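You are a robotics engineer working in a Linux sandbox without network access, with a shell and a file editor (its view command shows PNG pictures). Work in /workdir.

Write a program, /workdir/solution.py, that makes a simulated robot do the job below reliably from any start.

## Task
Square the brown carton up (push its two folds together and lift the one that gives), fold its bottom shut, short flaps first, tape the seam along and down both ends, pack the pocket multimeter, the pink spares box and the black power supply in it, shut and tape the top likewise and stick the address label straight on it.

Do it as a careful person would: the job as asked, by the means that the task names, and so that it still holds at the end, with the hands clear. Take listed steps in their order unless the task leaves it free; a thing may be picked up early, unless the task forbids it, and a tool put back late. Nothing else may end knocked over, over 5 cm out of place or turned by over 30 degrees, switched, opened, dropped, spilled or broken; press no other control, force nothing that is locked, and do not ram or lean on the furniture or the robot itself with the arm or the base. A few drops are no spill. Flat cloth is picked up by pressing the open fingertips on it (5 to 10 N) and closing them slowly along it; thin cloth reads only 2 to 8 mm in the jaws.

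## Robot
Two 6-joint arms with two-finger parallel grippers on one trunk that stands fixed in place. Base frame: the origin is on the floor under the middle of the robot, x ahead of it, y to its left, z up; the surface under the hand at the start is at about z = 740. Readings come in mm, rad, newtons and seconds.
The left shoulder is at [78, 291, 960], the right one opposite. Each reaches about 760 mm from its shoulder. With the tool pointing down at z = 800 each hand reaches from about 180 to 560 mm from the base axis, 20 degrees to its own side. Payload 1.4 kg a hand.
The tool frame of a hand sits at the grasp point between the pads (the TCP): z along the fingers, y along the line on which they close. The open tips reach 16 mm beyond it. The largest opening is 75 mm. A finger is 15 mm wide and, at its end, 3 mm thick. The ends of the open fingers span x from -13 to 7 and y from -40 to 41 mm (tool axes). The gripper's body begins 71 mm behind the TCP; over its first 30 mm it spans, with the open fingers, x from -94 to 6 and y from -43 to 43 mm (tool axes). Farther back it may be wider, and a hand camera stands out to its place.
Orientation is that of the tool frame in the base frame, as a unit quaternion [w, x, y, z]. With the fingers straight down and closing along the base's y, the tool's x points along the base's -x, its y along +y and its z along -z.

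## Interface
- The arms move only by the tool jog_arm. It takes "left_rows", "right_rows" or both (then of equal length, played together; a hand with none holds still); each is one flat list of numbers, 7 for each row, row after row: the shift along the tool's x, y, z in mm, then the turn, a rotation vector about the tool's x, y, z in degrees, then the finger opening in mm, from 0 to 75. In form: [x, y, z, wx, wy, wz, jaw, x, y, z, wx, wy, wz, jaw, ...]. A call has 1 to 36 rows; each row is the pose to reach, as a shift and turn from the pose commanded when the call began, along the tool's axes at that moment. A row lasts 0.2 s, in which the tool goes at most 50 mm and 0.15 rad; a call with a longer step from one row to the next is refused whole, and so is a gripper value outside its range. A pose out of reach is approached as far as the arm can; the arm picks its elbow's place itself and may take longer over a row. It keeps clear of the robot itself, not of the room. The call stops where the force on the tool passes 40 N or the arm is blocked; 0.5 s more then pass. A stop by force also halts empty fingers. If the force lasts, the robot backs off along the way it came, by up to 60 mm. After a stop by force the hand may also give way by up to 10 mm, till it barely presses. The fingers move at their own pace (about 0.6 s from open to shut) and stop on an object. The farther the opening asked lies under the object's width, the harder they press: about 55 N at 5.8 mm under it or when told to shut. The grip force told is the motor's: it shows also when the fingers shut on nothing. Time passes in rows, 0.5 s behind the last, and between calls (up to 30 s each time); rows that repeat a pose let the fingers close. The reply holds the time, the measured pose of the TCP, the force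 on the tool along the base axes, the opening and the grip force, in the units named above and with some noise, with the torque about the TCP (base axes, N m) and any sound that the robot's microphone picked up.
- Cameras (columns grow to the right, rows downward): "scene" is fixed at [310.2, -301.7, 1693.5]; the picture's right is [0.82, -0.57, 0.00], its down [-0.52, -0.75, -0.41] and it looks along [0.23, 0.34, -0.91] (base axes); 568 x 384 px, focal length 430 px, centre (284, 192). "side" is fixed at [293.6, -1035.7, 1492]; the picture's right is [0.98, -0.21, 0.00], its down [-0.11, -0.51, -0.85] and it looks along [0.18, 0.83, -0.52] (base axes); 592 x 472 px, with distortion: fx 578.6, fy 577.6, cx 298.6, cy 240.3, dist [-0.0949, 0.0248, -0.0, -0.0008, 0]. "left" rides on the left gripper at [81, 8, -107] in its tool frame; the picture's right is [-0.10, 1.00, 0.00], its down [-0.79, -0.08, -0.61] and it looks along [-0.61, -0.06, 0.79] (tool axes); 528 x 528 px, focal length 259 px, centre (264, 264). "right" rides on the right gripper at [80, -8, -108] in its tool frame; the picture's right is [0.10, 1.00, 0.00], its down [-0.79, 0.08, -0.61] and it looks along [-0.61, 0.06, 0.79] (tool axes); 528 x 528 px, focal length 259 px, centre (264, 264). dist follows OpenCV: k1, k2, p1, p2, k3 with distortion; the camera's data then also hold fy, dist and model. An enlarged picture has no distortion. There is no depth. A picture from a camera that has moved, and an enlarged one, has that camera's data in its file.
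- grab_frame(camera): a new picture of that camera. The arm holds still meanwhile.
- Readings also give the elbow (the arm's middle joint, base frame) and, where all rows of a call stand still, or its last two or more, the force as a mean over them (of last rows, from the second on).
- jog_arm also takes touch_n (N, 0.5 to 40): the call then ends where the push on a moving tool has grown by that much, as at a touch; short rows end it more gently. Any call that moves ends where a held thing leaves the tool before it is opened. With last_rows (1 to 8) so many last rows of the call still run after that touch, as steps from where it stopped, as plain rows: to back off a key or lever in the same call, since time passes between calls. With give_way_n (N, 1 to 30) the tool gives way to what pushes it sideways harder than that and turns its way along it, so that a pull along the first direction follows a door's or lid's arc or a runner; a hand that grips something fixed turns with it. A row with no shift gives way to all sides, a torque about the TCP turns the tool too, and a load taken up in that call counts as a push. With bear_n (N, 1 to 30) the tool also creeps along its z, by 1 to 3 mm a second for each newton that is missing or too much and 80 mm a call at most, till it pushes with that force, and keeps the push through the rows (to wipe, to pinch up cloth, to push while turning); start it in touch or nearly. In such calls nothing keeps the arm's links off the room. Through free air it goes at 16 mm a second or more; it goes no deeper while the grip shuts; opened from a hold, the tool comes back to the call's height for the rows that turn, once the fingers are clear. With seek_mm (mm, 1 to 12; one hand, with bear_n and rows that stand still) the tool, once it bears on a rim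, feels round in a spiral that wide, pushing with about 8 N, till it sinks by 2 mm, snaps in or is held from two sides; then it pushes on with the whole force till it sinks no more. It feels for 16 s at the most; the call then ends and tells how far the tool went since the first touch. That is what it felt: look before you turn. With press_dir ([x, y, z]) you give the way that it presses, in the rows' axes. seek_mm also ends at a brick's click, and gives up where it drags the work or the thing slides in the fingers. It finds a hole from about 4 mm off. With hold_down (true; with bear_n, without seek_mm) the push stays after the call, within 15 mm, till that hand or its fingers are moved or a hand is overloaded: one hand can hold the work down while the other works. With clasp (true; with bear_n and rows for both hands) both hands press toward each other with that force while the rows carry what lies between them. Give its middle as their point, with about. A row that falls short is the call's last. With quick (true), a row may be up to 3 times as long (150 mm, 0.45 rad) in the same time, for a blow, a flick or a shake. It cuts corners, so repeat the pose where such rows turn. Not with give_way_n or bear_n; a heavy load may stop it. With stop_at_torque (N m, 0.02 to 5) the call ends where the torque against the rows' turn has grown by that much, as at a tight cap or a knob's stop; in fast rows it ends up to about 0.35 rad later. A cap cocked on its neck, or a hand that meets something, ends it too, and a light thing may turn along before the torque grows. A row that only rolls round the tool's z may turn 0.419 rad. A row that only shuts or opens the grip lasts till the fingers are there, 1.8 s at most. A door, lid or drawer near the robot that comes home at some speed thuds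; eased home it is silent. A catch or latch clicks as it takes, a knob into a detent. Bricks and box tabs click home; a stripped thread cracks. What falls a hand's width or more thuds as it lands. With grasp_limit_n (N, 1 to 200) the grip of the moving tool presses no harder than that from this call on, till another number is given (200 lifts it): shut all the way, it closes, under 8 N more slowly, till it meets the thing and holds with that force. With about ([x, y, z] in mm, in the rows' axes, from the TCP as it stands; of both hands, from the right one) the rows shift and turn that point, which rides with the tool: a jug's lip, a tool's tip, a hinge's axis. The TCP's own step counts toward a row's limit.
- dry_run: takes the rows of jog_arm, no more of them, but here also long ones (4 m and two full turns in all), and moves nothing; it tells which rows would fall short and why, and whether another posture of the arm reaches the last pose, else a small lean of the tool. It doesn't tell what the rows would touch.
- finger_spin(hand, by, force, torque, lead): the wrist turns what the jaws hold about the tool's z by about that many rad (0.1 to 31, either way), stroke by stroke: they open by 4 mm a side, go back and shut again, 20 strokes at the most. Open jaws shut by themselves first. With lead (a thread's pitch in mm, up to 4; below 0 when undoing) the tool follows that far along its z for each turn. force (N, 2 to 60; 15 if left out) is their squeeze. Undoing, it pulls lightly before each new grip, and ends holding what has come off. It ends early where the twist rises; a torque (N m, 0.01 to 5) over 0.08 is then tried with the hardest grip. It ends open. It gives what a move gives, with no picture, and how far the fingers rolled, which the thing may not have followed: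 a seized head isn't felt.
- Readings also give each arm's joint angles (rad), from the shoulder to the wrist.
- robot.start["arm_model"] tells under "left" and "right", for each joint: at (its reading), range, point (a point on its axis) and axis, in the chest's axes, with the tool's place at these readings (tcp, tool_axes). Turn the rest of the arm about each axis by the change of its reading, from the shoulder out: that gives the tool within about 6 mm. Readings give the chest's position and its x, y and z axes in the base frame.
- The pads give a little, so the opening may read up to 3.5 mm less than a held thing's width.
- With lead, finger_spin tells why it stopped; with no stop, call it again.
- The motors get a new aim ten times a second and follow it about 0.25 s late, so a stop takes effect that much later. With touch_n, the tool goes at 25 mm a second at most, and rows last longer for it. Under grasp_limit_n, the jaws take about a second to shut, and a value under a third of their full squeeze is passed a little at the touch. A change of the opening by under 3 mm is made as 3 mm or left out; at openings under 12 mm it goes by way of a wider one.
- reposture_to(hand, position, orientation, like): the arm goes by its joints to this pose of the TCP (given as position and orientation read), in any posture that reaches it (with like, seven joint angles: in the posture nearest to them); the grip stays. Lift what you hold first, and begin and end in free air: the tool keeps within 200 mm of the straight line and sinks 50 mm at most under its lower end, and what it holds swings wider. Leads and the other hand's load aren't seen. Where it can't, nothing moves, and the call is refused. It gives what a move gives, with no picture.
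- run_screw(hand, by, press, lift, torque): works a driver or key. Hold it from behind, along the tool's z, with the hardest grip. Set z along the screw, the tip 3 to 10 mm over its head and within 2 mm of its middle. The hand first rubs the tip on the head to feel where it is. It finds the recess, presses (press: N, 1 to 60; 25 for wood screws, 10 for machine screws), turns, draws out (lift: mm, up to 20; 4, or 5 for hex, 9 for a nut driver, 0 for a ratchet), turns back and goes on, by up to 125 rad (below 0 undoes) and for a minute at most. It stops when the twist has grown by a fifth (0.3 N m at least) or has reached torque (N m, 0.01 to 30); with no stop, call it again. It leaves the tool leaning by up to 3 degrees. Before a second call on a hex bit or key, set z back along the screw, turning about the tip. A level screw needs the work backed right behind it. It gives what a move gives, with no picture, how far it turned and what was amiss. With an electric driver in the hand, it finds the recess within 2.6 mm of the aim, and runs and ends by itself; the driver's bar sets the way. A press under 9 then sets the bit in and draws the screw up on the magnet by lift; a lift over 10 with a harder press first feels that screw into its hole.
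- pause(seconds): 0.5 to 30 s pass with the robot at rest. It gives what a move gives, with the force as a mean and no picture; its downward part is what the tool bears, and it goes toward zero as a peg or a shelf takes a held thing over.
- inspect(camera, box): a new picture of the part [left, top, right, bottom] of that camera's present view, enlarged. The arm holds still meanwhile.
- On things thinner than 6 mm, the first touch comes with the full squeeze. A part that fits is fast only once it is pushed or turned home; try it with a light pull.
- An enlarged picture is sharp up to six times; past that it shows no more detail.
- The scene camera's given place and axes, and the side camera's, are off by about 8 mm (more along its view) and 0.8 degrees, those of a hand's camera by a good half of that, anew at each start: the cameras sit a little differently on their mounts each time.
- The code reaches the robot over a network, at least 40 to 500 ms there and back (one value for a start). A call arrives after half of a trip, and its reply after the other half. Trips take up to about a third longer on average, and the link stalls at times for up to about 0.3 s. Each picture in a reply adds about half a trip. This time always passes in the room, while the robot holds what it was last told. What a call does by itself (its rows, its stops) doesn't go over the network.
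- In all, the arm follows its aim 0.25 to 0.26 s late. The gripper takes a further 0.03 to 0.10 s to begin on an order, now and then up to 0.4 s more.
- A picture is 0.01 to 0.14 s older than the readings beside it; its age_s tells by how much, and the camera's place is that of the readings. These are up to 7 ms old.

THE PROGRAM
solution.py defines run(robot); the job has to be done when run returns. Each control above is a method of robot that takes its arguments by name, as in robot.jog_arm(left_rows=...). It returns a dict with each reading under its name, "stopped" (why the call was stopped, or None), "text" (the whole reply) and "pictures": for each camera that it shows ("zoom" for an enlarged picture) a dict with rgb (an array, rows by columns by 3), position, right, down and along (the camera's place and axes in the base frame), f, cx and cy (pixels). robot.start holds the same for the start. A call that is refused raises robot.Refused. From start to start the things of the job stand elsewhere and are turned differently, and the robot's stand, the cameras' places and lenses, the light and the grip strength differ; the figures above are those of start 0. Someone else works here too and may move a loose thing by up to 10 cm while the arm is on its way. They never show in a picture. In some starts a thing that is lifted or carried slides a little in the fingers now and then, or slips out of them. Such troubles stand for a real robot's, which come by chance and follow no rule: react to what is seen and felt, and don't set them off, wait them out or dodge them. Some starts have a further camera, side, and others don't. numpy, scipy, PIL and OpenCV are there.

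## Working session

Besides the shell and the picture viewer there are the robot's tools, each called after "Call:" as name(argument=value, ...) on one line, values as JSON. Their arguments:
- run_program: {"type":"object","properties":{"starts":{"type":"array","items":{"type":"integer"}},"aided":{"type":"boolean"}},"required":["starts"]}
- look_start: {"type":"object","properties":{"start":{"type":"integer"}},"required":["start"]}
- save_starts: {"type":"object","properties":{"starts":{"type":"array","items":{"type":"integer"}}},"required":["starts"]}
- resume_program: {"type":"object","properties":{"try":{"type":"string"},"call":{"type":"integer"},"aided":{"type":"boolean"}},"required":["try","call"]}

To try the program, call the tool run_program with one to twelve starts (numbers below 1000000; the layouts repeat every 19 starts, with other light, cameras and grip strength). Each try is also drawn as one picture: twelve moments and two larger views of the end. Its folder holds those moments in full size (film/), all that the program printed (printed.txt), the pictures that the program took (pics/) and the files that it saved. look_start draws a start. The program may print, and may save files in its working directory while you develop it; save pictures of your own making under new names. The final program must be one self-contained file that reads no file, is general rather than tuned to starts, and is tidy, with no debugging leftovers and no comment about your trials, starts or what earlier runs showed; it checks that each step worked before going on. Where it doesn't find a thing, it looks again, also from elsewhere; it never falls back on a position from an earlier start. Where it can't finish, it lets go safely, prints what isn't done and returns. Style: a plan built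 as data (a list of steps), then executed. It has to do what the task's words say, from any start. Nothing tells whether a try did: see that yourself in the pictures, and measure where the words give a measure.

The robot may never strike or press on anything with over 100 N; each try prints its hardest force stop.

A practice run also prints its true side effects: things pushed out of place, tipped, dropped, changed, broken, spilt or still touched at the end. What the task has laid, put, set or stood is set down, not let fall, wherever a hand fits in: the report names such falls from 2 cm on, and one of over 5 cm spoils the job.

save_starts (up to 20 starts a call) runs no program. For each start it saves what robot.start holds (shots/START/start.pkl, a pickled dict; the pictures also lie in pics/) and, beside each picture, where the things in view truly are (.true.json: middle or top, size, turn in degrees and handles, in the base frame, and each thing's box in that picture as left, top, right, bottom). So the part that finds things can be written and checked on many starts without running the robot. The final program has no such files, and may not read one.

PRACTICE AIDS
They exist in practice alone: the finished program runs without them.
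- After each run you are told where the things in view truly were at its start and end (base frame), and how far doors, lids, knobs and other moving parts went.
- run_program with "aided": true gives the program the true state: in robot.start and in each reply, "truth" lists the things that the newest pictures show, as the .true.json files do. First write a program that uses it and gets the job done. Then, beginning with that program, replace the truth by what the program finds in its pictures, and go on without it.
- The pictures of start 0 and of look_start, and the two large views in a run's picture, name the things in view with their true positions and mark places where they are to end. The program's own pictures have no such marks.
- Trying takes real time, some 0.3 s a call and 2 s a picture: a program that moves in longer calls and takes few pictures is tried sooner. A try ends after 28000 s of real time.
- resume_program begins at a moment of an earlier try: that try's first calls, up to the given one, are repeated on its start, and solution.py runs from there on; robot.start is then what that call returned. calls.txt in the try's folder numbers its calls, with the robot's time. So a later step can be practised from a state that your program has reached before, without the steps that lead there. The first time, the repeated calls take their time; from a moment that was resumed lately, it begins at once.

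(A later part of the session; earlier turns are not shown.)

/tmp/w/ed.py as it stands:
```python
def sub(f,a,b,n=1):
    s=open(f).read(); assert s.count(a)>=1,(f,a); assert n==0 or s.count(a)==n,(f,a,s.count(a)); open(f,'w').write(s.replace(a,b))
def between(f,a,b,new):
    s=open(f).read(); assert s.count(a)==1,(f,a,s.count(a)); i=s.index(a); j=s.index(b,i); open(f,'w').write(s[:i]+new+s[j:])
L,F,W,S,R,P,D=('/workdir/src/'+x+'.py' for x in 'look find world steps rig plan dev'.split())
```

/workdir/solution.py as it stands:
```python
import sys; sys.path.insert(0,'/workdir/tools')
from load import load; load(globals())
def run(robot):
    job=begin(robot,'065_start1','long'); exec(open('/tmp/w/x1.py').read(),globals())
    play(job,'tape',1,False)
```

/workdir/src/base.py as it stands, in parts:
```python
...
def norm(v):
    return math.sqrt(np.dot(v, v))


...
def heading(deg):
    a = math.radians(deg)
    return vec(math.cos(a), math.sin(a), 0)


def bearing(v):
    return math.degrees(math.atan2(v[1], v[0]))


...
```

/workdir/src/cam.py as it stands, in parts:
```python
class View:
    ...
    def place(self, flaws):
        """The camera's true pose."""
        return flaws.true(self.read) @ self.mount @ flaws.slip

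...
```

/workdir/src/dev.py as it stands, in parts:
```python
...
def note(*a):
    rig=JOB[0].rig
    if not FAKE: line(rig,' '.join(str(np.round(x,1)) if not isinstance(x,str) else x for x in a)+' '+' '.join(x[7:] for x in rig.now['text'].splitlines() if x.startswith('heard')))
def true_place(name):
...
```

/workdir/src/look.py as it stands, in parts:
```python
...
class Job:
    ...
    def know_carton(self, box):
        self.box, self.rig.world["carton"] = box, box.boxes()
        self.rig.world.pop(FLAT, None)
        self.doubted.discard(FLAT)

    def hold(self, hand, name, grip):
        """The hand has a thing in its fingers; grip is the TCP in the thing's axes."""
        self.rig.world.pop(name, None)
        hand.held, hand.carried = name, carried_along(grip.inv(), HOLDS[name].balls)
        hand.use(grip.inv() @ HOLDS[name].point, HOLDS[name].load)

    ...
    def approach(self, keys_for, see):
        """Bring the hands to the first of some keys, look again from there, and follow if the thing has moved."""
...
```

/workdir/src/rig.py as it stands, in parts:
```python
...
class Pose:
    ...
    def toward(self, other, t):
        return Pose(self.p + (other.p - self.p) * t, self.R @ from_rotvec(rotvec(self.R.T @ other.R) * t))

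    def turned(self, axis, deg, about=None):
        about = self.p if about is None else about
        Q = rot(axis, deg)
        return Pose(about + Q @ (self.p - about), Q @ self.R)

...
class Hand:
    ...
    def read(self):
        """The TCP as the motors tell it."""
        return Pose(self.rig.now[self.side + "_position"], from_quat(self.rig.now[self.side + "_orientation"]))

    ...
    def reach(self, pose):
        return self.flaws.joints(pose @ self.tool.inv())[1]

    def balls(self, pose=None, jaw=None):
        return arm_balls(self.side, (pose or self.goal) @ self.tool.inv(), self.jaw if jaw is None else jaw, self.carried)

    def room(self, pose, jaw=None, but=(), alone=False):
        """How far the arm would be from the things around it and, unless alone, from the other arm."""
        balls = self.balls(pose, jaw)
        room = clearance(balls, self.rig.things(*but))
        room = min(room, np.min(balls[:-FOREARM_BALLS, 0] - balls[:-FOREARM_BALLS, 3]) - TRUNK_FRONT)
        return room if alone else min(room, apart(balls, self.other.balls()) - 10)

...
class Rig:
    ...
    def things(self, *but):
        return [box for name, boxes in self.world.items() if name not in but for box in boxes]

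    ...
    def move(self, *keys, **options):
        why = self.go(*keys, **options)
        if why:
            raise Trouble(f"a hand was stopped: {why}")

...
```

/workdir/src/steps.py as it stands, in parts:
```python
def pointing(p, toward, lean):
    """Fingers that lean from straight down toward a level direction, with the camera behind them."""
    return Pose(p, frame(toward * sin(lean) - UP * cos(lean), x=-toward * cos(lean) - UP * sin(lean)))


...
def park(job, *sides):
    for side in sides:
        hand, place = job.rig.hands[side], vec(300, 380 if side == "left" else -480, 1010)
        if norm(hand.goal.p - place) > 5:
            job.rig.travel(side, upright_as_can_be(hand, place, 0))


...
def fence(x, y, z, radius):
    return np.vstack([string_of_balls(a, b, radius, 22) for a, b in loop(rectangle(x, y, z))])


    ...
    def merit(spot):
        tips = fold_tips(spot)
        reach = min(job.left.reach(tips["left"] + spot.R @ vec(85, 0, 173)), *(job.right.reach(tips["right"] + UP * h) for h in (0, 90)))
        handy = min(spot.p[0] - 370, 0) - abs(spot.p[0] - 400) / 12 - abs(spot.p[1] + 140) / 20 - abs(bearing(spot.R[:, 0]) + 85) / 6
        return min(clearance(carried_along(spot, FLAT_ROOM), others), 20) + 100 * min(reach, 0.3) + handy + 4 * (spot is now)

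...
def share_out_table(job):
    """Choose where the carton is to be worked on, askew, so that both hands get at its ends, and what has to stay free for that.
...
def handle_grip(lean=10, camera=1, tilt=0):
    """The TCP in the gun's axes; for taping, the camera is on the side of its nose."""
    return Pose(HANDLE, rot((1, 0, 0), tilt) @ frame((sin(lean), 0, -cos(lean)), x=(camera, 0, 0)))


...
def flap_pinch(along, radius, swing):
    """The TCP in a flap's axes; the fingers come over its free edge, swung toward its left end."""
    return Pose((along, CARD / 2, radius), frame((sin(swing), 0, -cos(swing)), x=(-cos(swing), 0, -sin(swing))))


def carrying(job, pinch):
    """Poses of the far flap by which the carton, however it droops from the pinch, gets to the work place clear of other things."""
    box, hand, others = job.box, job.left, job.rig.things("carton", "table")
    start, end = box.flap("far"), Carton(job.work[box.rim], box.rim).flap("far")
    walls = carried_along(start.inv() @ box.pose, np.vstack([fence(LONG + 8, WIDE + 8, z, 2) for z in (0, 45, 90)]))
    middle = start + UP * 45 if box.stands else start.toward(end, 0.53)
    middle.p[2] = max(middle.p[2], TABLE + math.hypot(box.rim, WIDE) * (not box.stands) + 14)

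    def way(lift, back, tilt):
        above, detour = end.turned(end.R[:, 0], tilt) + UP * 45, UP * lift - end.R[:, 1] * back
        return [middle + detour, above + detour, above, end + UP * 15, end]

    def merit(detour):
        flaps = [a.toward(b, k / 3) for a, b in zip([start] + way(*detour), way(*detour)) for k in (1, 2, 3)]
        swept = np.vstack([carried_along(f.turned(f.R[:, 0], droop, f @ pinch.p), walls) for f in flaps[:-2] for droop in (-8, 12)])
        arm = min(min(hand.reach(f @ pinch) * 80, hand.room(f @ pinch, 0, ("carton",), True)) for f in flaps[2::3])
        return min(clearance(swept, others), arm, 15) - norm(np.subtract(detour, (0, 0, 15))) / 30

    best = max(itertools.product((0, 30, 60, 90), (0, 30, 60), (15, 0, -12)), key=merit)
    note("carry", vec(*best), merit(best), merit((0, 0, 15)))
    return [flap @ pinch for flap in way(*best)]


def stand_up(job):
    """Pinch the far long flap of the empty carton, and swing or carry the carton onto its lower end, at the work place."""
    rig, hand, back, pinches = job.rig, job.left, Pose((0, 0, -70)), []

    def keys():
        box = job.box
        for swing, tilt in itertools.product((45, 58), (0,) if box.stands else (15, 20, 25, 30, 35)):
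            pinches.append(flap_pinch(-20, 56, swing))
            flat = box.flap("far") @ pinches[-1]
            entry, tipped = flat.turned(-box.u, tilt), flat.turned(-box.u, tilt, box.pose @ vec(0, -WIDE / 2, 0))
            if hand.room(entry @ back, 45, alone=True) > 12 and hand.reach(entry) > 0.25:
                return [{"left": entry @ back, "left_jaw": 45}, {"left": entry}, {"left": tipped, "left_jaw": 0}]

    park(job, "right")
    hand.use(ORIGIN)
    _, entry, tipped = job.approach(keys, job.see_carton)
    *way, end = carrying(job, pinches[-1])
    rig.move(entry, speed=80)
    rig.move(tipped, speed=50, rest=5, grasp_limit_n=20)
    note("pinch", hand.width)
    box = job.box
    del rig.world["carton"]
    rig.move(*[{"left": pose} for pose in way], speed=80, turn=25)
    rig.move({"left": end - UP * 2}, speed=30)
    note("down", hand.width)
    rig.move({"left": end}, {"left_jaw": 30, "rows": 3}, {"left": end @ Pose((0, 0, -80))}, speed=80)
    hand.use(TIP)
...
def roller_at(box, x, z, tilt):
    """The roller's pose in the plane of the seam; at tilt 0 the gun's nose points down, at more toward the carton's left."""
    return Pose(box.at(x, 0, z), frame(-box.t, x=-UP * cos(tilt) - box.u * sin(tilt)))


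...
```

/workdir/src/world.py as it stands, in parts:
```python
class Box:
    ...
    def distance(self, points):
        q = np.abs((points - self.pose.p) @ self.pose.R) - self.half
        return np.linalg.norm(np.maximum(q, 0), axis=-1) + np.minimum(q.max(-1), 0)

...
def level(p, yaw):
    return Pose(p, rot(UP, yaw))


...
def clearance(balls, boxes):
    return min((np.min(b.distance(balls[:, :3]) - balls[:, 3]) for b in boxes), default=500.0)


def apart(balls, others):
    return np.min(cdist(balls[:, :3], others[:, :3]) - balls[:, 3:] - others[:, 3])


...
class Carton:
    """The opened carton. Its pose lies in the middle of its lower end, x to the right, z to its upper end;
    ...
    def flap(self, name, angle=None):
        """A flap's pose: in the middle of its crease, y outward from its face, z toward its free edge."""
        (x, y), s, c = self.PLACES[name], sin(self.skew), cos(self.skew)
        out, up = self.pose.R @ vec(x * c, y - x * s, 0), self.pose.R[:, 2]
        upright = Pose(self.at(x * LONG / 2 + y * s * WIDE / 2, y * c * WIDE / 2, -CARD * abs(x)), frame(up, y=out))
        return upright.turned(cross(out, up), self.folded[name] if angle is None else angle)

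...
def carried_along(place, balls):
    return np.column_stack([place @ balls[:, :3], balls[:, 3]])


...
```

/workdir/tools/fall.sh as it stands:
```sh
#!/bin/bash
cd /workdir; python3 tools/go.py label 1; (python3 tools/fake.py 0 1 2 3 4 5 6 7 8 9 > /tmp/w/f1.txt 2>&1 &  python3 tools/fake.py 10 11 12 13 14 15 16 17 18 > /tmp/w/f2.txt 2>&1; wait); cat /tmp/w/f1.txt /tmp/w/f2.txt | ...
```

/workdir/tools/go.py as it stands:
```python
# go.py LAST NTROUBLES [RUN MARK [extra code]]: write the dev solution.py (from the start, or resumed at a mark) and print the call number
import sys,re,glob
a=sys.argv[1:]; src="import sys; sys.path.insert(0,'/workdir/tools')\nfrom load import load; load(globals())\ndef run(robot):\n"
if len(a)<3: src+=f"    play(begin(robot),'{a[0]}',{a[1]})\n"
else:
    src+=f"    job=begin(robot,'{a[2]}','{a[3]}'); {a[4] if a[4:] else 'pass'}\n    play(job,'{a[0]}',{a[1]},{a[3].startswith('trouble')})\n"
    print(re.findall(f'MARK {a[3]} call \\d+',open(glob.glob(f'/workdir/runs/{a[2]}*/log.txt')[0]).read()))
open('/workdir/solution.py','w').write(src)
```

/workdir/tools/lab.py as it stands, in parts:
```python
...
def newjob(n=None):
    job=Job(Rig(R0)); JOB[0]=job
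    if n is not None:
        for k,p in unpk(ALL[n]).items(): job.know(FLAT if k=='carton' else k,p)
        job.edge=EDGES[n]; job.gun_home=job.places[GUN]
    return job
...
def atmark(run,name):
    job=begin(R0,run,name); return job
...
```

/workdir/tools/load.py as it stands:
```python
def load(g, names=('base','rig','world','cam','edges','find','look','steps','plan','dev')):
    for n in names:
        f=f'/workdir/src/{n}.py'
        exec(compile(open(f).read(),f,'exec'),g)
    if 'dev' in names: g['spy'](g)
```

```bash
cd /workdir; cat > /tmp/w/c1.py <<'EOF'
exec(open('/workdir/tools/lab.py').read())
for run,mk in (('065_start4','square'),('065_start5','square'),('065_start5','up'),('065_start6','square'),('065_start6','up')):
    job=atmark(run,mk); job.left.use(ORIGIN); pinch=flap_pinch(-20,56,45); box=job.box; hand=job.left
    start, end = box.flap("far"), Carton(job.work[box.rim], box.rim).flap("far")
    walls = carried_along(start.inv() @ box.pose, np.vstack([fence(LONG + 8, WIDE + 8, z, 2) for z in (0, 45, 90)]))
    middle = start.toward(end, 0.53); middle.p[2] = TABLE + math.hypot(box.rim, WIDE)+14
    print(run,mk,'work',job.work[box.rim].p[:2],'label',job.places[LABEL].p[:2],'rest',round(clearance(carried_along(end,walls),job.rig.things('carton','table'))))
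    for lift,back,tilt in ((0,0,15),(0,0,-12),(60,30,-12)):
        above, detour = end.turned(end.R[:, 0], tilt) + UP * 45, UP * lift - end.R[:, 1] * back
        way=[middle + detour, above + detour, above, end + UP * 15, end]
        flaps = [a.toward(b, k / 3) for a, b in zip([start] + way, way) for k in (1, 2, 3)]
        o=[]
        for f in flaps:
            c=min((clearance(carried_along(f.turned(f.R[:, 0], d, f @ pinch.p), walls),bs),n[:3],d) for d in(-8,12) for n,bs in job.rig.world.items() if n not in('carton','table'))
            o.append(f'{c[0]:.0f}{c[1]}' if c[0]<15 else '.')
        print('  ',lift,back,tilt,*o,'|',[(round(hand.reach(f@pinch)*80),round(hand.room(f@pinch,0,('carton',),True))) for f in flaps[2::3]])
EOF
python3 /tmp/w/c1.py
```

```text
065_start4 square work [ 405. -180.] label [490.7  12. ] rest 32
   0 0 15 8add 2add 7add 2add -4add -9add -9add -9add -9add -19add -9add -2add -2add -4lea -6lea | [(84, 51), (51, 149), (51, 149), (58, 147), (68, 147)]
   0 0 -12 8add 2add 7add -1add 7add . . . . 14add 7add -2add -2add -4lea -6lea | [(84, 51), (30, 145), (30, 145), (58, 147), (68, 147)]
   60 30 -12 14add . . . . . . . . 14add 7add -2add -2add -4lea -6lea | [(79, 30), (-7, 144), (30, 145), (58, 147), (68, 147)]
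065_start5 square work [ 415. -170.] label [486.4  34.8] rest 34
   0 0 15 . 14add . 4add -2add -14add -14add -14add -14add -22add -8add 5add 5add 5add 5add | [(86, 73), (50, 149), (50, 149), (53, 147), (63, 147)]
   0 0 -12 . 14add . 6add 10add . . . . 12add 3add 5add 5add 5add 5add | [(86, 73), (22, 145), (22, 145), (53, 147), (63, 147)]
   60 30 -12 . . . . . . . . . 12add 3add 5add 5add 5add 5add | [(79, 52), (-12, 144), (22, 145), (53, 147), (63, 147)]
065_start5 up work [ 425. -170.] label [486.4  34.8] rest 19
   0 0 15 1add 4add 12add 2add -2add -16add -16add -16add -16add -8add -2add 7add 7add 7add 7add | [(82, 125), (82, 128), (82, 128), (71, 95), (78, 80)]
   0 0 -12 1add 4add 12add 5add 1add 10add 10add 10add 10add 1add 0add 7add 7add 7add 7add | [(82, 125), (37, 121), (37, 121), (71, 95), (78, 80)]
   60 30 -12 2add . . . . . . . 10add 1add 0add 7add 7add 7add 7add | [(55, 103), (17, 144), (37, 121), (71, 95), (78, 80)]
065_start6 square work [ 405. -170.] label [523.  126.5] rest 31
   0 0 15 . . . . 10lea -7lea -7lea -7lea -7lea -6lea -3lea 1lea -2lea -4lea -6lea | [(91, 74), (61, 150), (61, 150), (66, 148), (76, 148)]
   0 0 -12 . . . . . . . . . . 13lea 1lea -2lea -4lea -6lea | [(91, 74), (36, 146), (36, 146), (66, 148), (76, 148)]
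   60 30 -12 . . . . . . . . . . 13lea 1lea -2lea -4lea -6lea | [(86, 54), (0, 144), (36, 146), (66, 148), (76, 148)]
065_start6 up work [ 425. -170.] label [523.  126.5] rest 23
   0 0 15 . . . . . 3lea 3lea 3lea 3lea 2lea 2lea 2lea 0lea -2lea -5lea | [(80, 115), (87, 147), (87, 147), (76, 125), (82, 114)]
   0 0 -12 . . . . . . . . . . 12lea 2lea 0lea -2lea -5lea | [(80, 115), (41, 139), (41, 139), (76, 125), (82, 114)]
   60 30 -12 . . . . . . . . . . 12lea 2lea 0lea -2lea -5lea | [(59, 93), (22, 144), (41, 139), (76, 125), (82, 114)]
```

```bash
cd /workdir; python3 - <<'EOF'
exec(open('/tmp/w/ed.py').read())
between(S,'    def way(lift, back, tilt):','    note("carry"','''    def way(lift, back, tilt):
        above, detour = end.turned(end.R[:, 0], tilt) + UP * 45, UP * lift - end.R[:, 1] * back
        return [middle + detour, above + detour, above, end.turned(end.R[:, 0], min(tilt, 0)) + UP * 15, end]

    def cost(detour):
        flaps = [a.toward(b, k / 3) for a, b in zip([start] + way(*detour), way(*detour)[:-1]) for k in (1, 2, 3)]
        rooms = [clearance(carried_along(f.turned(f.R[:, 0], droop, f @ pinch.p), walls), others) for f in flaps for droop in (-8, 12)]
        rooms += [min(hand.reach(f @ pinch) * 100 - 10, hand.room(f @ pinch, 0, ("carton",), True)) for f in flaps]
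        return norm(np.minimum(np.subtract(rooms, 12), 0)) + norm(np.subtract(detour, (0, 0, 15))) / 20

    best = min(itertools.product((0, 30, 60), (0, 30, 60), (15, 0, -10)), key=cost)
''')
sub(S,'merit(best), merit((0, 0, 15))','cost(best), cost((0, 0, 15))')
EOF
python3 - <<'EOF'
exec(open('/workdir/tools/lab.py').read())
import time
note=lambda *a:print(*a)
for run in ['065_start%d'%k for k in (1,2,3,4,5,6,8)]:
  for mk in ('square','up'):
    try: job=atmark(run,mk)
    except Exception as e: continue
    job.left.use(ORIGIN); t=time.time(); print(run,mk,job.box.place.p[:2],round(bearing(job.box.u)),end=' '); carrying(job,flap_pinch(-20,56,45))
print(time.time()-t)
EOF
tools/fall.sh
```

```text
065_start1 square [ 387.8 -137.8] -97 carry [0. 0. 0.] 2.5548668720444425 24.57371918253886
065_start2 square [ 412.  -129.8] -92 carry [ 0.  0. 15.] 0.0 0.0
065_start2 up [ 468.4 -149. ] -58 carry [ 0.  0. 15.] 0.0 0.0
065_start3 square [ 368.7 -172.6] -93 carry [ 0.  0. 15.] 20.13270147979668 20.13270147979668
065_start3 up [ 460.1 -155.8] -60 carry [ 0.  0. 15.] 0.0 0.0
065_start4 square [ 333.5 -190.9] -90 carry [ 30.   0. -10.] 52.979475158743206 79.63866364358148
065_start5 square [ 374.7 -212.9] -81 carry [  0.   0. -10.] 26.81643764515197 72.0673644938187
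065_start5 up [ 472.1 -152.2] -58 carry [ 30.  60. -10.] 17.37433585193416 64.45276137772721
065_start6 square [ 391.2 -166.1] -85 carry [  0.   0. -10.] 13.311558757683372 47.740493005410684
065_start6 up [ 450.2 -159.1] -58 carry [  0.   0. -10.] 1.25 24.65655727255925
065_start8 square [ 404.3 -123.9] -92 carry [ 0.  0. 15.] 0.36221076223074533 0.36221076223074533
065_start8 up [ 467.5 -149.5] -58 carry [ 0.  0. 15.] 0.0 0.0
0.4829576015472412
stand the carton up: the thing is out of reach 
L0 127s cpu3 [ 410. -170.] | ('TROUBLE', 'stood', Trouble('the thing is out of reach'), '@stand_up:380')stand the carton up: the thing is out of reach 
L1 151s cpu10 [ 415. -170.] | ('TROUBLE', 'stood', Trouble('the thing is out of reach'), '@stand_up:380')stand the carton up: the thing is out of reach 
L2 176s cpu10 [ 420. -170.] | ('TROUBLE', 'stood', Trouble('the thing is out of reach'), '@stand_up:380')stand the carton up: the thing is out of reach 
L3 227s cpu22 [ 415. -170.] | ('TROUBLE', 'stood', Trouble('the thing is out of reach'), '@stand_up:380') | drag_item:201 l hits pocket multimeter -10 (244, 129, 760, 2)stand the carton up: the thing is out of reach 
L4 171s cpu10 [ 405. -180.] | ('TROUBLE', 'stood', Trouble('the thing is out of reach'), '@stand_up:380')stand the carton up: the thing is out of reach 
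L5 207s cpu13 [ 415. -170.] | ('TROUBLE', 'stood', Trouble('the thing is out of reach'), '@stand_up:380')stand the carton up: the thing is out of reach 
L6 156s cpu7 [ 405. -170.] | ('TROUBLE', 'stood', Trouble('the thing is out of reach'), '@stand_up:380')stand the carton up: the thing is out of reach 
L7 128s cpu4 [ 410. -170.] | ('TROUBLE', 'stood', Trouble('the thing is out of reach'), '@stand_up:380')stand the carton up: the thing is out of reach 
L8 127s cpu4 [ 415. -170.] | ('TROUBLE', 'stood', Trouble('the thing is out of reach'), '@stand_up:380')stand the carton up: the thing is out of reach 
L9 151s cpu9 [ 415. -170.] | ('TROUBLE', 'stood', Trouble('the thing is out of reach'), '@stand_up:380')stand the carton up: the thing is out of reach 
L10 190s cpu9 [ 415. -170.] | ('TROUBLE', 'stood', Trouble('the thing is out of reach'), '@stand_up:380')stand the carton up: the thing is out of reach 
L11 528s cpu23 [ 405. -180.] | ('TROUBLE', 'stood', Trouble('the thing is out of reach'), '@stand_up:380') | drag_item:201 l hits pocket multimeter -11 (260, 110, 759, 2)stand the carton up: the thing is out of reach 
L12 176s cpu7 [ 445. -170.] | ('TROUBLE', 'stood', Trouble('the thing is out of reach'), '@stand_up:380') | put_down:123 l hits address label 1 (559, 72, 816, 14)stand the carton up: the thing is out of reach 
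L13 125s cpu3 [ 430. -170.] | ('TROUBLE', 'stood', Trouble('the thing is out of reach'), '@stand_up:380')stand the carton up: the thing is out of reach 
L14 153s cpu7 [ 416. -170.] | ('TROUBLE', 'stood', Trouble('the thing is out of reach'), '@stand_up:380') 
L15 1217s cpu39 [ 455. -170.] | roll:521 arms 2stand the carton up: the thing is out of reach 
L16 178s cpu8 [ 415. -170.] | ('TROUBLE', 'stood', Trouble('the thing is out of reach'), '@stand_up:380')stand the carton up: the thing is out of reach 
L17 154s cpu6 [ 415. -170.] | ('TROUBLE', 'stood', Trouble('the thing is out of reach'), '@stand_up:380')stand the carton up: the thing is out of reach 
L18 187s cpu9 [ 405. -150.] | ('TROUBLE', 'stood', Trouble('the thing is out of reach'), '@stand_up:380')
```

```bash
cd /workdir; python3 - <<'EOF'
exec(open('/workdir/tools/lab.py').read())
back=Pose((0,0,-70))
for run,mk in [('065_start%d'%k,'square') for k in (1,2,3,4,5)]+[('065_start2','up'),('065_start2','stood')]:
    job=atmark(run,mk); hand=job.left; hand.use(ORIGIN); box=job.box; print(run,mk,box.place.p[:2])
    for swing in (45,58):
        o=[]
        for tilt in (0,) if box.stands else (15,20,25,30,35):
            e=(box.flap('far')@flap_pinch(-20,56,swing)).turned(-box.u,tilt)
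            o.append((tilt,round(hand.room(e@back,45,alone=True)),round(hand.room(e@back,45,('carton',),alone=True)),round(hand.room(e,45,('carton',),alone=True)),round(hand.reach(e),2),round(hand.reach(e@back),2)))
        print('   ',swing,*o)
EOF
```

```text
065_start1 square [ 387.8 -137.8]
    45 (15, -36, -36, -4, np.float64(0.44), np.float64(0.32)) (20, -31, -31, 3, np.float64(0.58), np.float64(0.34)) (25, -25, -25, 8, np.float64(0.62), np.float64(0.38)) (30, -18, -18, 14, np.float64(0.65), np.float64(0.43)) (35, -10, -10, 21, np.float64(0.69), np.float64(0.48))
    58 (15, -12, -12, -4, np.float64(0.26), np.float64(0.14)) (20, -8, -8, 7, np.float64(0.37), np.float64(0.23)) (25, -3, -3, 16, np.float64(0.48), np.float64(0.26)) (30, 3, 3, 25, np.float64(0.55), np.float64(0.3)) (35, 10, 10, 33, np.float64(0.58), np.float64(0.34))
065_start2 square [ 412.  -129.8]
    45 (15, -30, -30, 2, np.float64(0.32), np.float64(0.26)) (20, -26, -26, 8, np.float64(0.46), np.float64(0.39)) (25, -20, -20, 17, np.float64(0.59), np.float64(0.43)) (30, -13, -13, 23, np.float64(0.69), np.float64(0.47)) (35, -5, -5, 29, np.float64(0.73), np.float64(0.51))
    58 (15, -8, -8, 7, np.float64(0.15), np.float64(0.01)) (20, -4, -4, 11, np.float64(0.26), np.float64(0.17)) (25, 1, 1, 18, np.float64(0.36), np.float64(0.29)) (30, 6, 6, 28, np.float64(0.47), np.float64(0.32)) (35, 13, 13, 38, np.float64(0.57), np.float64(0.36))
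065_start3 square [ 368.7 -172.6]
    45 (15, -61, -61, -24, np.float64(0.46), np.float64(0.39)) (20, -57, -57, -21, np.float64(0.59), np.float64(0.55)) (25, -52, -52, -16, np.float64(0.72), np.float64(0.57)) (30, -46, -46, -11, np.float64(0.83), np.float64(0.6)) (35, -38, -38, -5, np.float64(0.86), np.float64(0.64))
    58 (15, -35, -35, -20, np.float64(0.27), np.float64(0.13)) (20, -32, -32, -13, np.float64(0.37), np.float64(0.27)) (25, -28, -28, -5, np.float64(0.47), np.float64(0.41)) (30, -23, -23, 3, np.float64(0.57), np.float64(0.43)) (35, -17, -17, 9, np.float64(0.66), np.float64(0.45))
065_start4 square [ 333.5 -190.9]
    45 (15, -100, -100, -57, np.float64(0.47), np.float64(0.45)) (20, -95, -95, -53, np.float64(0.61), np.float64(0.62)) (25, -89, -89, -49, np.float64(0.73), np.float64(0.7)) (30, -81, -81, -44, np.float64(0.85), np.float64(0.73)) (35, -73, -73, -39, np.float64(0.95), np.float64(0.76))
    58 (15, -69, -69, -39, np.float64(0.25), np.float64(0.13)) (20, -65, -65, -37, np.float64(0.35), np.float64(0.27)) (25, -61, -61, -33, np.float64(0.45), np.float64(0.4)) (30, -56, -56, -29, np.float64(0.54), np.float64(0.5)) (35, -51, -51, -24, np.float64(0.63), np.float64(0.52))
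065_start5 square [ 374.7 -212.9]
    45 (15, -79, -79, -32, np.float64(0.74), np.float64(0.64)) (20, -74, -74, -29, np.float64(0.8), np.float64(0.69)) (25, -69, -69, -24, np.float64(0.84), np.float64(0.74)) (30, -62, -62, -19, np.float64(0.9), np.float64(0.8)) (35, -54, -54, -13, np.float64(0.95), np.float64(0.87))
    58 (15, -57, -57, -19, np.float64(0.49), np.float64(0.39)) (20, -53, -53, -16, np.float64(0.58), np.float64(0.5)) (25, -49, -49, -12, np.float64(0.67), np.float64(0.61)) (30, -43, -43, -8, np.float64(0.76), np.float64(0.72)) (35, -37, -37, -3, np.float64(0.83), np.float64(0.79))
065_start2 up [ 468.4 -149. ]
    45 (15, -14, -14, 17, np.float64(0.52), np.float64(0.41)) (20, -10, -10, 30, np.float64(0.57), np.float64(0.46)) (25, -4, -4, 42, np.float64(0.61), np.float64(0.52)) (30, 2, 2, 55, np.float64(0.67), np.float64(0.58)) (35, 9, 9, 63, np.float64(0.73), np.float64(0.65))
    58 (15, -10, -10, 14, np.float64(0.65), np.float64(0.58)) (20, -7, -7, 24, np.float64(0.74), np.float64(0.67)) (25, -2, -2, 34, np.float64(0.82), np.float64(0.71)) (30, 2, 2, 45, np.float64(0.85), np.float64(0.76)) (35, 8, 8, 55, np.float64(0.9), np.float64(0.81))
065_start2 stood [ 426.3 -163.8]
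    45 (0, 25, 152, 138, 1.06, np.float64(1.14))
    58 (0, 21, 139, 109, np.float64(1.23), np.float64(1.19))
```

```bash
cd /workdir; python3 - <<'EOF'
exec(open('/workdir/tools/lab.py').read())
back=Pose((0,0,-70))
for run,mk in [('065_start%d'%k,'square') for k in (2,3,5)]+[('065_start2','up')]:
    job=atmark(run,mk); hand=job.left; hand.use(ORIGIN); box=job.box; print(run,mk,box.place.p[:2])
    e=(box.flap('far')@flap_pinch(-20,56,45)).turned(-box.u,35)@back
    B=hand.balls(e,45)
    for n,bs in job.rig.world.items():
        for k,b in enumerate(bs):
            d=b.distance(B[:,:3])-B[:,3]; i=d.argmin()
            if d[i]<12: print('   ',n,k,round(d[i]),B[i],i,len(B))
    d=B[:-7,0]-B[:-7,3]-95; i=d.argmin(); print('    trunk',round(d[i]),B[i],i)
EOF
grep -h '!!' runs/065_start{2,3,5}/log.txt | cut -c1-220 | head
```

```text
065_start2 square [ 412.  -129.8]
    trunk -5 [ 131.6  101.2 1045.9   42. ] 210
065_start3 square [ 368.7 -172.6]
    trunk -38 [  98.9   60.3 1039.6   42. ] 210
065_start5 square [ 374.7 -212.9]
    trunk -54 [  83.3  -35.5 1051.1   42. ] 210
065_start2 up [ 468.4 -149. ]
    trunk 9 [ 146.2  -97.4 1057.1   42. ] 210
   !! call 96 stopped in row 8 (left hand): the force on the tool changed by as much as was asked; the commanded pose now lies on the row's line, as far along as the tool got []
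   !! call 604 None ['left hand out of reach, approached as far as the arm can: row 31 (row 31: the arm would meet the other arm; short by 11.0 mm and 0.07 rad)']
   !! call 608 None ['left hand out of reach, approached as far as the arm can: row 1 (row 1: the arm would meet the other arm; short by 9.0 mm and 0.0 rad)']
   !! call 69 stopped in row 7 (right hand): the held thing left the tool; the commanded pose is now the measured one []
   !! call 386 stopped in row 6 (right hand): the held thing left the tool; the commanded pose is now the measured one []
```

```bash
cd /workdir; python3 - <<'EOF'
exec(open('/tmp/w/ed.py').read())
between(S,'''    rig, hand, back, pinches = job.rig''','''    rig.move(entry, speed=80)''','''    rig, hand, back, pinches = job.rig, job.left, Pose((0, 0, -70)), []

    def keys():
        box, tilt = job.box, 0 if job.box.stands else 35
        for swing in (45, 52, 58):
            pinches.append(flap_pinch(-20, 56, swing))
            flat = box.flap("far") @ pinches[-1]
            entry, tipped = flat.turned(-box.u, tilt), flat.turned(-box.u, tilt, box.pose @ vec(0, -WIDE / 2, 0))
            if hand.room(entry @ back, 45, alone=True) > -55:
                break
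        return [{"left": entry @ back, "left_jaw": 45}, {"left": entry}, {"left": tipped, "left_jaw": 0}]

    park(job, "right")
    hand.use(ORIGIN)
    _, entry, tipped = job.approach(keys, job.see_carton)
    *way, end = carrying(job, pinches[-1])
''')
sub(S,'''        rooms += [min(hand.reach(f @ pinch) * 100 - 10, hand.room(f @ pinch, 0, ("carton",), True)) for f in flaps]
''','''        rooms += [min(hand.reach(f @ pinch) * 100 - 10, clearance(hand.balls(f @ pinch, 0), others)) for f in flaps]
''')
EOF
tools/fall.sh
```

```text
 
L0 1137s cpu39 [ 410. -170.] | 
L1 1121s cpu40 [ 415. -170.] | 
L2 1227s cpu48 [ 420. -170.] | 
L3 1231s cpu56 [ 415. -170.] | drag_item:201 l hits pocket multimeter -10 (244, 129, 760, 2) | hold_aside:505 l hits address label -20 (462, 109, 807, 19) | tape:556 l hits address label -13 (466, 101, 814, 19) 
L4 1188s cpu47 [ 405. -180.] | fold:420 l hits address label -1 (476, -53, 815, 2) | hold_aside:505 l hits address label 0 (437, -31, 813, 2) 
L5 1211s cpu46 [ 415. -170.] | 
L6 1159s cpu42 [ 405. -170.] | hold_aside:505 l hits address label -6 (464, 86, 828, 19) | tape:556 l hits address label 3 (467, 79, 834, 19) 
L7 1142s cpu46 [ 410. -170.] | 
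L8 1168s cpu42 [ 415. -170.] | 
L9 1108s cpu42 [ 415. -170.] | pick_up:104 l hits address label -6 (431, 94, 808, 14) 
L10 1138s cpu37 [ 415. -170.] | 
L11 1239s cpu63 [ 405. -180.] | drag_item:201 l hits pocket multimeter -11 (260, 110, 759, 2) | tape:558 r hits address label -3 (319, 1, 825, 12) 
L12 1198s cpu38 [ 445. -170.] | put_down:123 l hits address label 1 (559, 72, 816, 14) 
L13 1155s cpu35 [ 430. -170.] | 
L14 1172s cpu40 [ 416. -170.] | 
L15 1217s cpu39 [ 455. -170.] | roll:522 arms 2 
L16 1185s cpu41 [ 415. -170.] | 
L17 1150s cpu42 [ 415. -170.] | 
L18 1137s cpu40 [ 405. -150.] 
```

```bash
cd /workdir; cat > /tmp/w/c2.py <<'EOF'
exec(open('/workdir/tools/lab.py').read())
wall, top = LONG / 2 + CARD + 12, CARD + 12
for n in range(19):
    job=newjob(n); job.brink=300; share_out_table(job); o=[]
    for k in (*ITEMS,GUN): job.rig.world.pop(k)
    job.hold(job.right,GUN,handle_grip()); hand=job.left
    for rim,leg in ((ON_FLAPS,-51),(ON_BOTTOM,-46)):
        job.know_carton(Carton(job.work[rim],rim,left=90,right=90,near=90,far=90)); box=job.box
        passing=[roller_at(box,*k) for k in ((15, top, -10), (-45, top, -28), (-90, top, -50), (-wall, top, -58), (-wall, leg, -58))]
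        swept, others = np.vstack([job.right.balls(pose) for pose in passing]), job.rig.things("carton", "table")
        res=[]
        for c in itertools.product((0,-10,10,-25,-45),(34,42,50,58,65),(-82,-55),(-45,-30,-60,-75)):
            roll,lean,x,az=c
            p=pointing(box.at(x, 57, CARD), heading(bearing(box.u) + az), lean) @ level((0, 0, 0), roll); B=hand.balls(p,0)
            m=(hand.reach(p)/0.25,apart(B,swept)/15,clearance(B,others)/12)
            res.append((min(*m,1.0)-abs(roll)/100,c,np.round(m,1)))
        b=max(res,key=lambda r:r[0]); o.append(f'{b[1]} {b[2]}')
    print(n,*o,sep='   ')
EOF
python3 /tmp/w/c2.py
```

```text
0   (0, 50, -82, -60) [ 1.6  1.3 12.1]   (0, 58, -82, -45) [2.3 1.1 8. ]
1   (0, 50, -82, -60) [1.5 1.1 8.3]   (-10, 65, -82, -30) [2.5 1.1 3. ]
2   (0, 58, -82, -45) [ 2.5  1.1 10.2]   (0, 58, -82, -45) [2.3 1.1 5.2]
3   (0, 50, -82, -60) [1.5 1.1 9.1]   (0, 58, -82, -45) [2.3 1.1 1.9]
4   (0, 50, -82, -60) [1.7 1.3 8.3]   (10, 50, -82, -60) [1.5 0.9 2.5]
5   (0, 50, -82, -60) [1.5 1.1 8.4]   (10, 50, -82, -60) [1.5 0.9 2.5]
6   (0, 50, -82, -60) [1.7 1.3 8.4]   (-10, 65, -82, -30) [2.5 1.1 1.1]
7   (0, 50, -82, -60) [ 1.6  1.3 12.1]   (0, 58, -82, -45) [ 2.3  1.1 10.1]
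8   (0, 50, -82, -60) [ 1.5  1.1 12.1]   (0, 58, -82, -45) [ 2.3  1.1 10.1]
9   (0, 50, -82, -60) [1.5 1.1 8.3]   (10, 50, -82, -60) [1.5 0.9 2.5]
10   (0, 50, -82, -60) [ 1.5  1.1 12.1]   (0, 58, -82, -45) [2.3 1.1 7.3]
11   (0, 50, -82, -60) [1.7 1.3 9.3]   (0, 58, -82, -45) [2.3 1.1 3.6]
12   (0, 58, -82, -45) [2.4 1.1 9.7]   (0, 50, -82, -60) [1.7 1.3 4.5]
13   (0, 58, -82, -45) [ 2.5  1.1 12.5]   (0, 58, -82, -45) [ 2.3  1.1 12.2]
14   (0, 50, -82, -60) [1.4 1.1 8.5]   (0, 58, -82, -45) [2.3 1.1 1.1]
15   (0, 58, -82, -45) [ 2.4  1.  10.5]   (0, 58, -82, -45) [2.4 1.1 7.6]
16   (0, 50, -82, -60) [1.5 1.1 9.2]   (0, 58, -82, -45) [2.3 1.1 3.4]
17   (0, 50, -82, -60) [ 1.5  1.1 12.1]   (0, 58, -82, -45) [2.3 1.1 8.4]
18   (0, 50, -82, -60) [1.6 1.3 8.3]   (-10, 65, -82, -30) [2.4 1.1 2.2]
```

```bash
cd /workdir; sed -n '503,506p;556p' src/steps.py | cut -c1-170; sed -i 's/if not FAKE: line(rig,/if os.environ.get("N")==a[0]: print(*a)\n    if not FAKE: line(rig,/' src/dev.py; N=aside python3 tools/fake.py 3 6
```

```text
    rig.move({"left": hand.goal + UP * 8, "left_push": UP * 0}, {"left": hand.goal + UP * 35 - box.u * 15}, speed=60)
    rig.travel("left", hold + UP * 35, 0)
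    rig.move({"left": hold - UP * 3}, {"left_push": -UP * 16}, speed=50)

    rig.move({"left": job.left.goal + UP * 10, "left_push": UP * 0}, {"left": job.left.goal @ Pose((0, 0, -60))}, speed=80)
aside [-82.   57.  175.5] 0.0 4.204124100420199 19.902278345086934 93.55449574469517
aside [-82.  57. 103.] 0.0 4.901708656384009 21.165071819992548 16.446569517437396
 L3 1231s cpu59 [ 415. -170.]  
     drag_item:201 l hits pocket multimeter -10 (244, 129, 760, 2) 
     hold_aside:505 l hits address label -20 (462, 109, 807, 19) 
     tape:556 l hits address label -13 (466, 101, 814, 19)
aside [-82.   57.  175.5] 0.0 4.168746558667489 19.328507926712703 100.61995368081162
aside [-55.  57. 103.] -0.17236660346136953 6.175025142187942 16.623879386013186 14.456701496958914
 L6 1159s cpu41 [ 405. -170.]  
     hold_aside:505 l hits address label -6 (464, 86, 828, 19) 
     tape:556 l hits address label 3 (467, 79, 834, 19)
```

```bash
cd /workdir
python3 tools/go.py label 6
```

```text
(no output)
```

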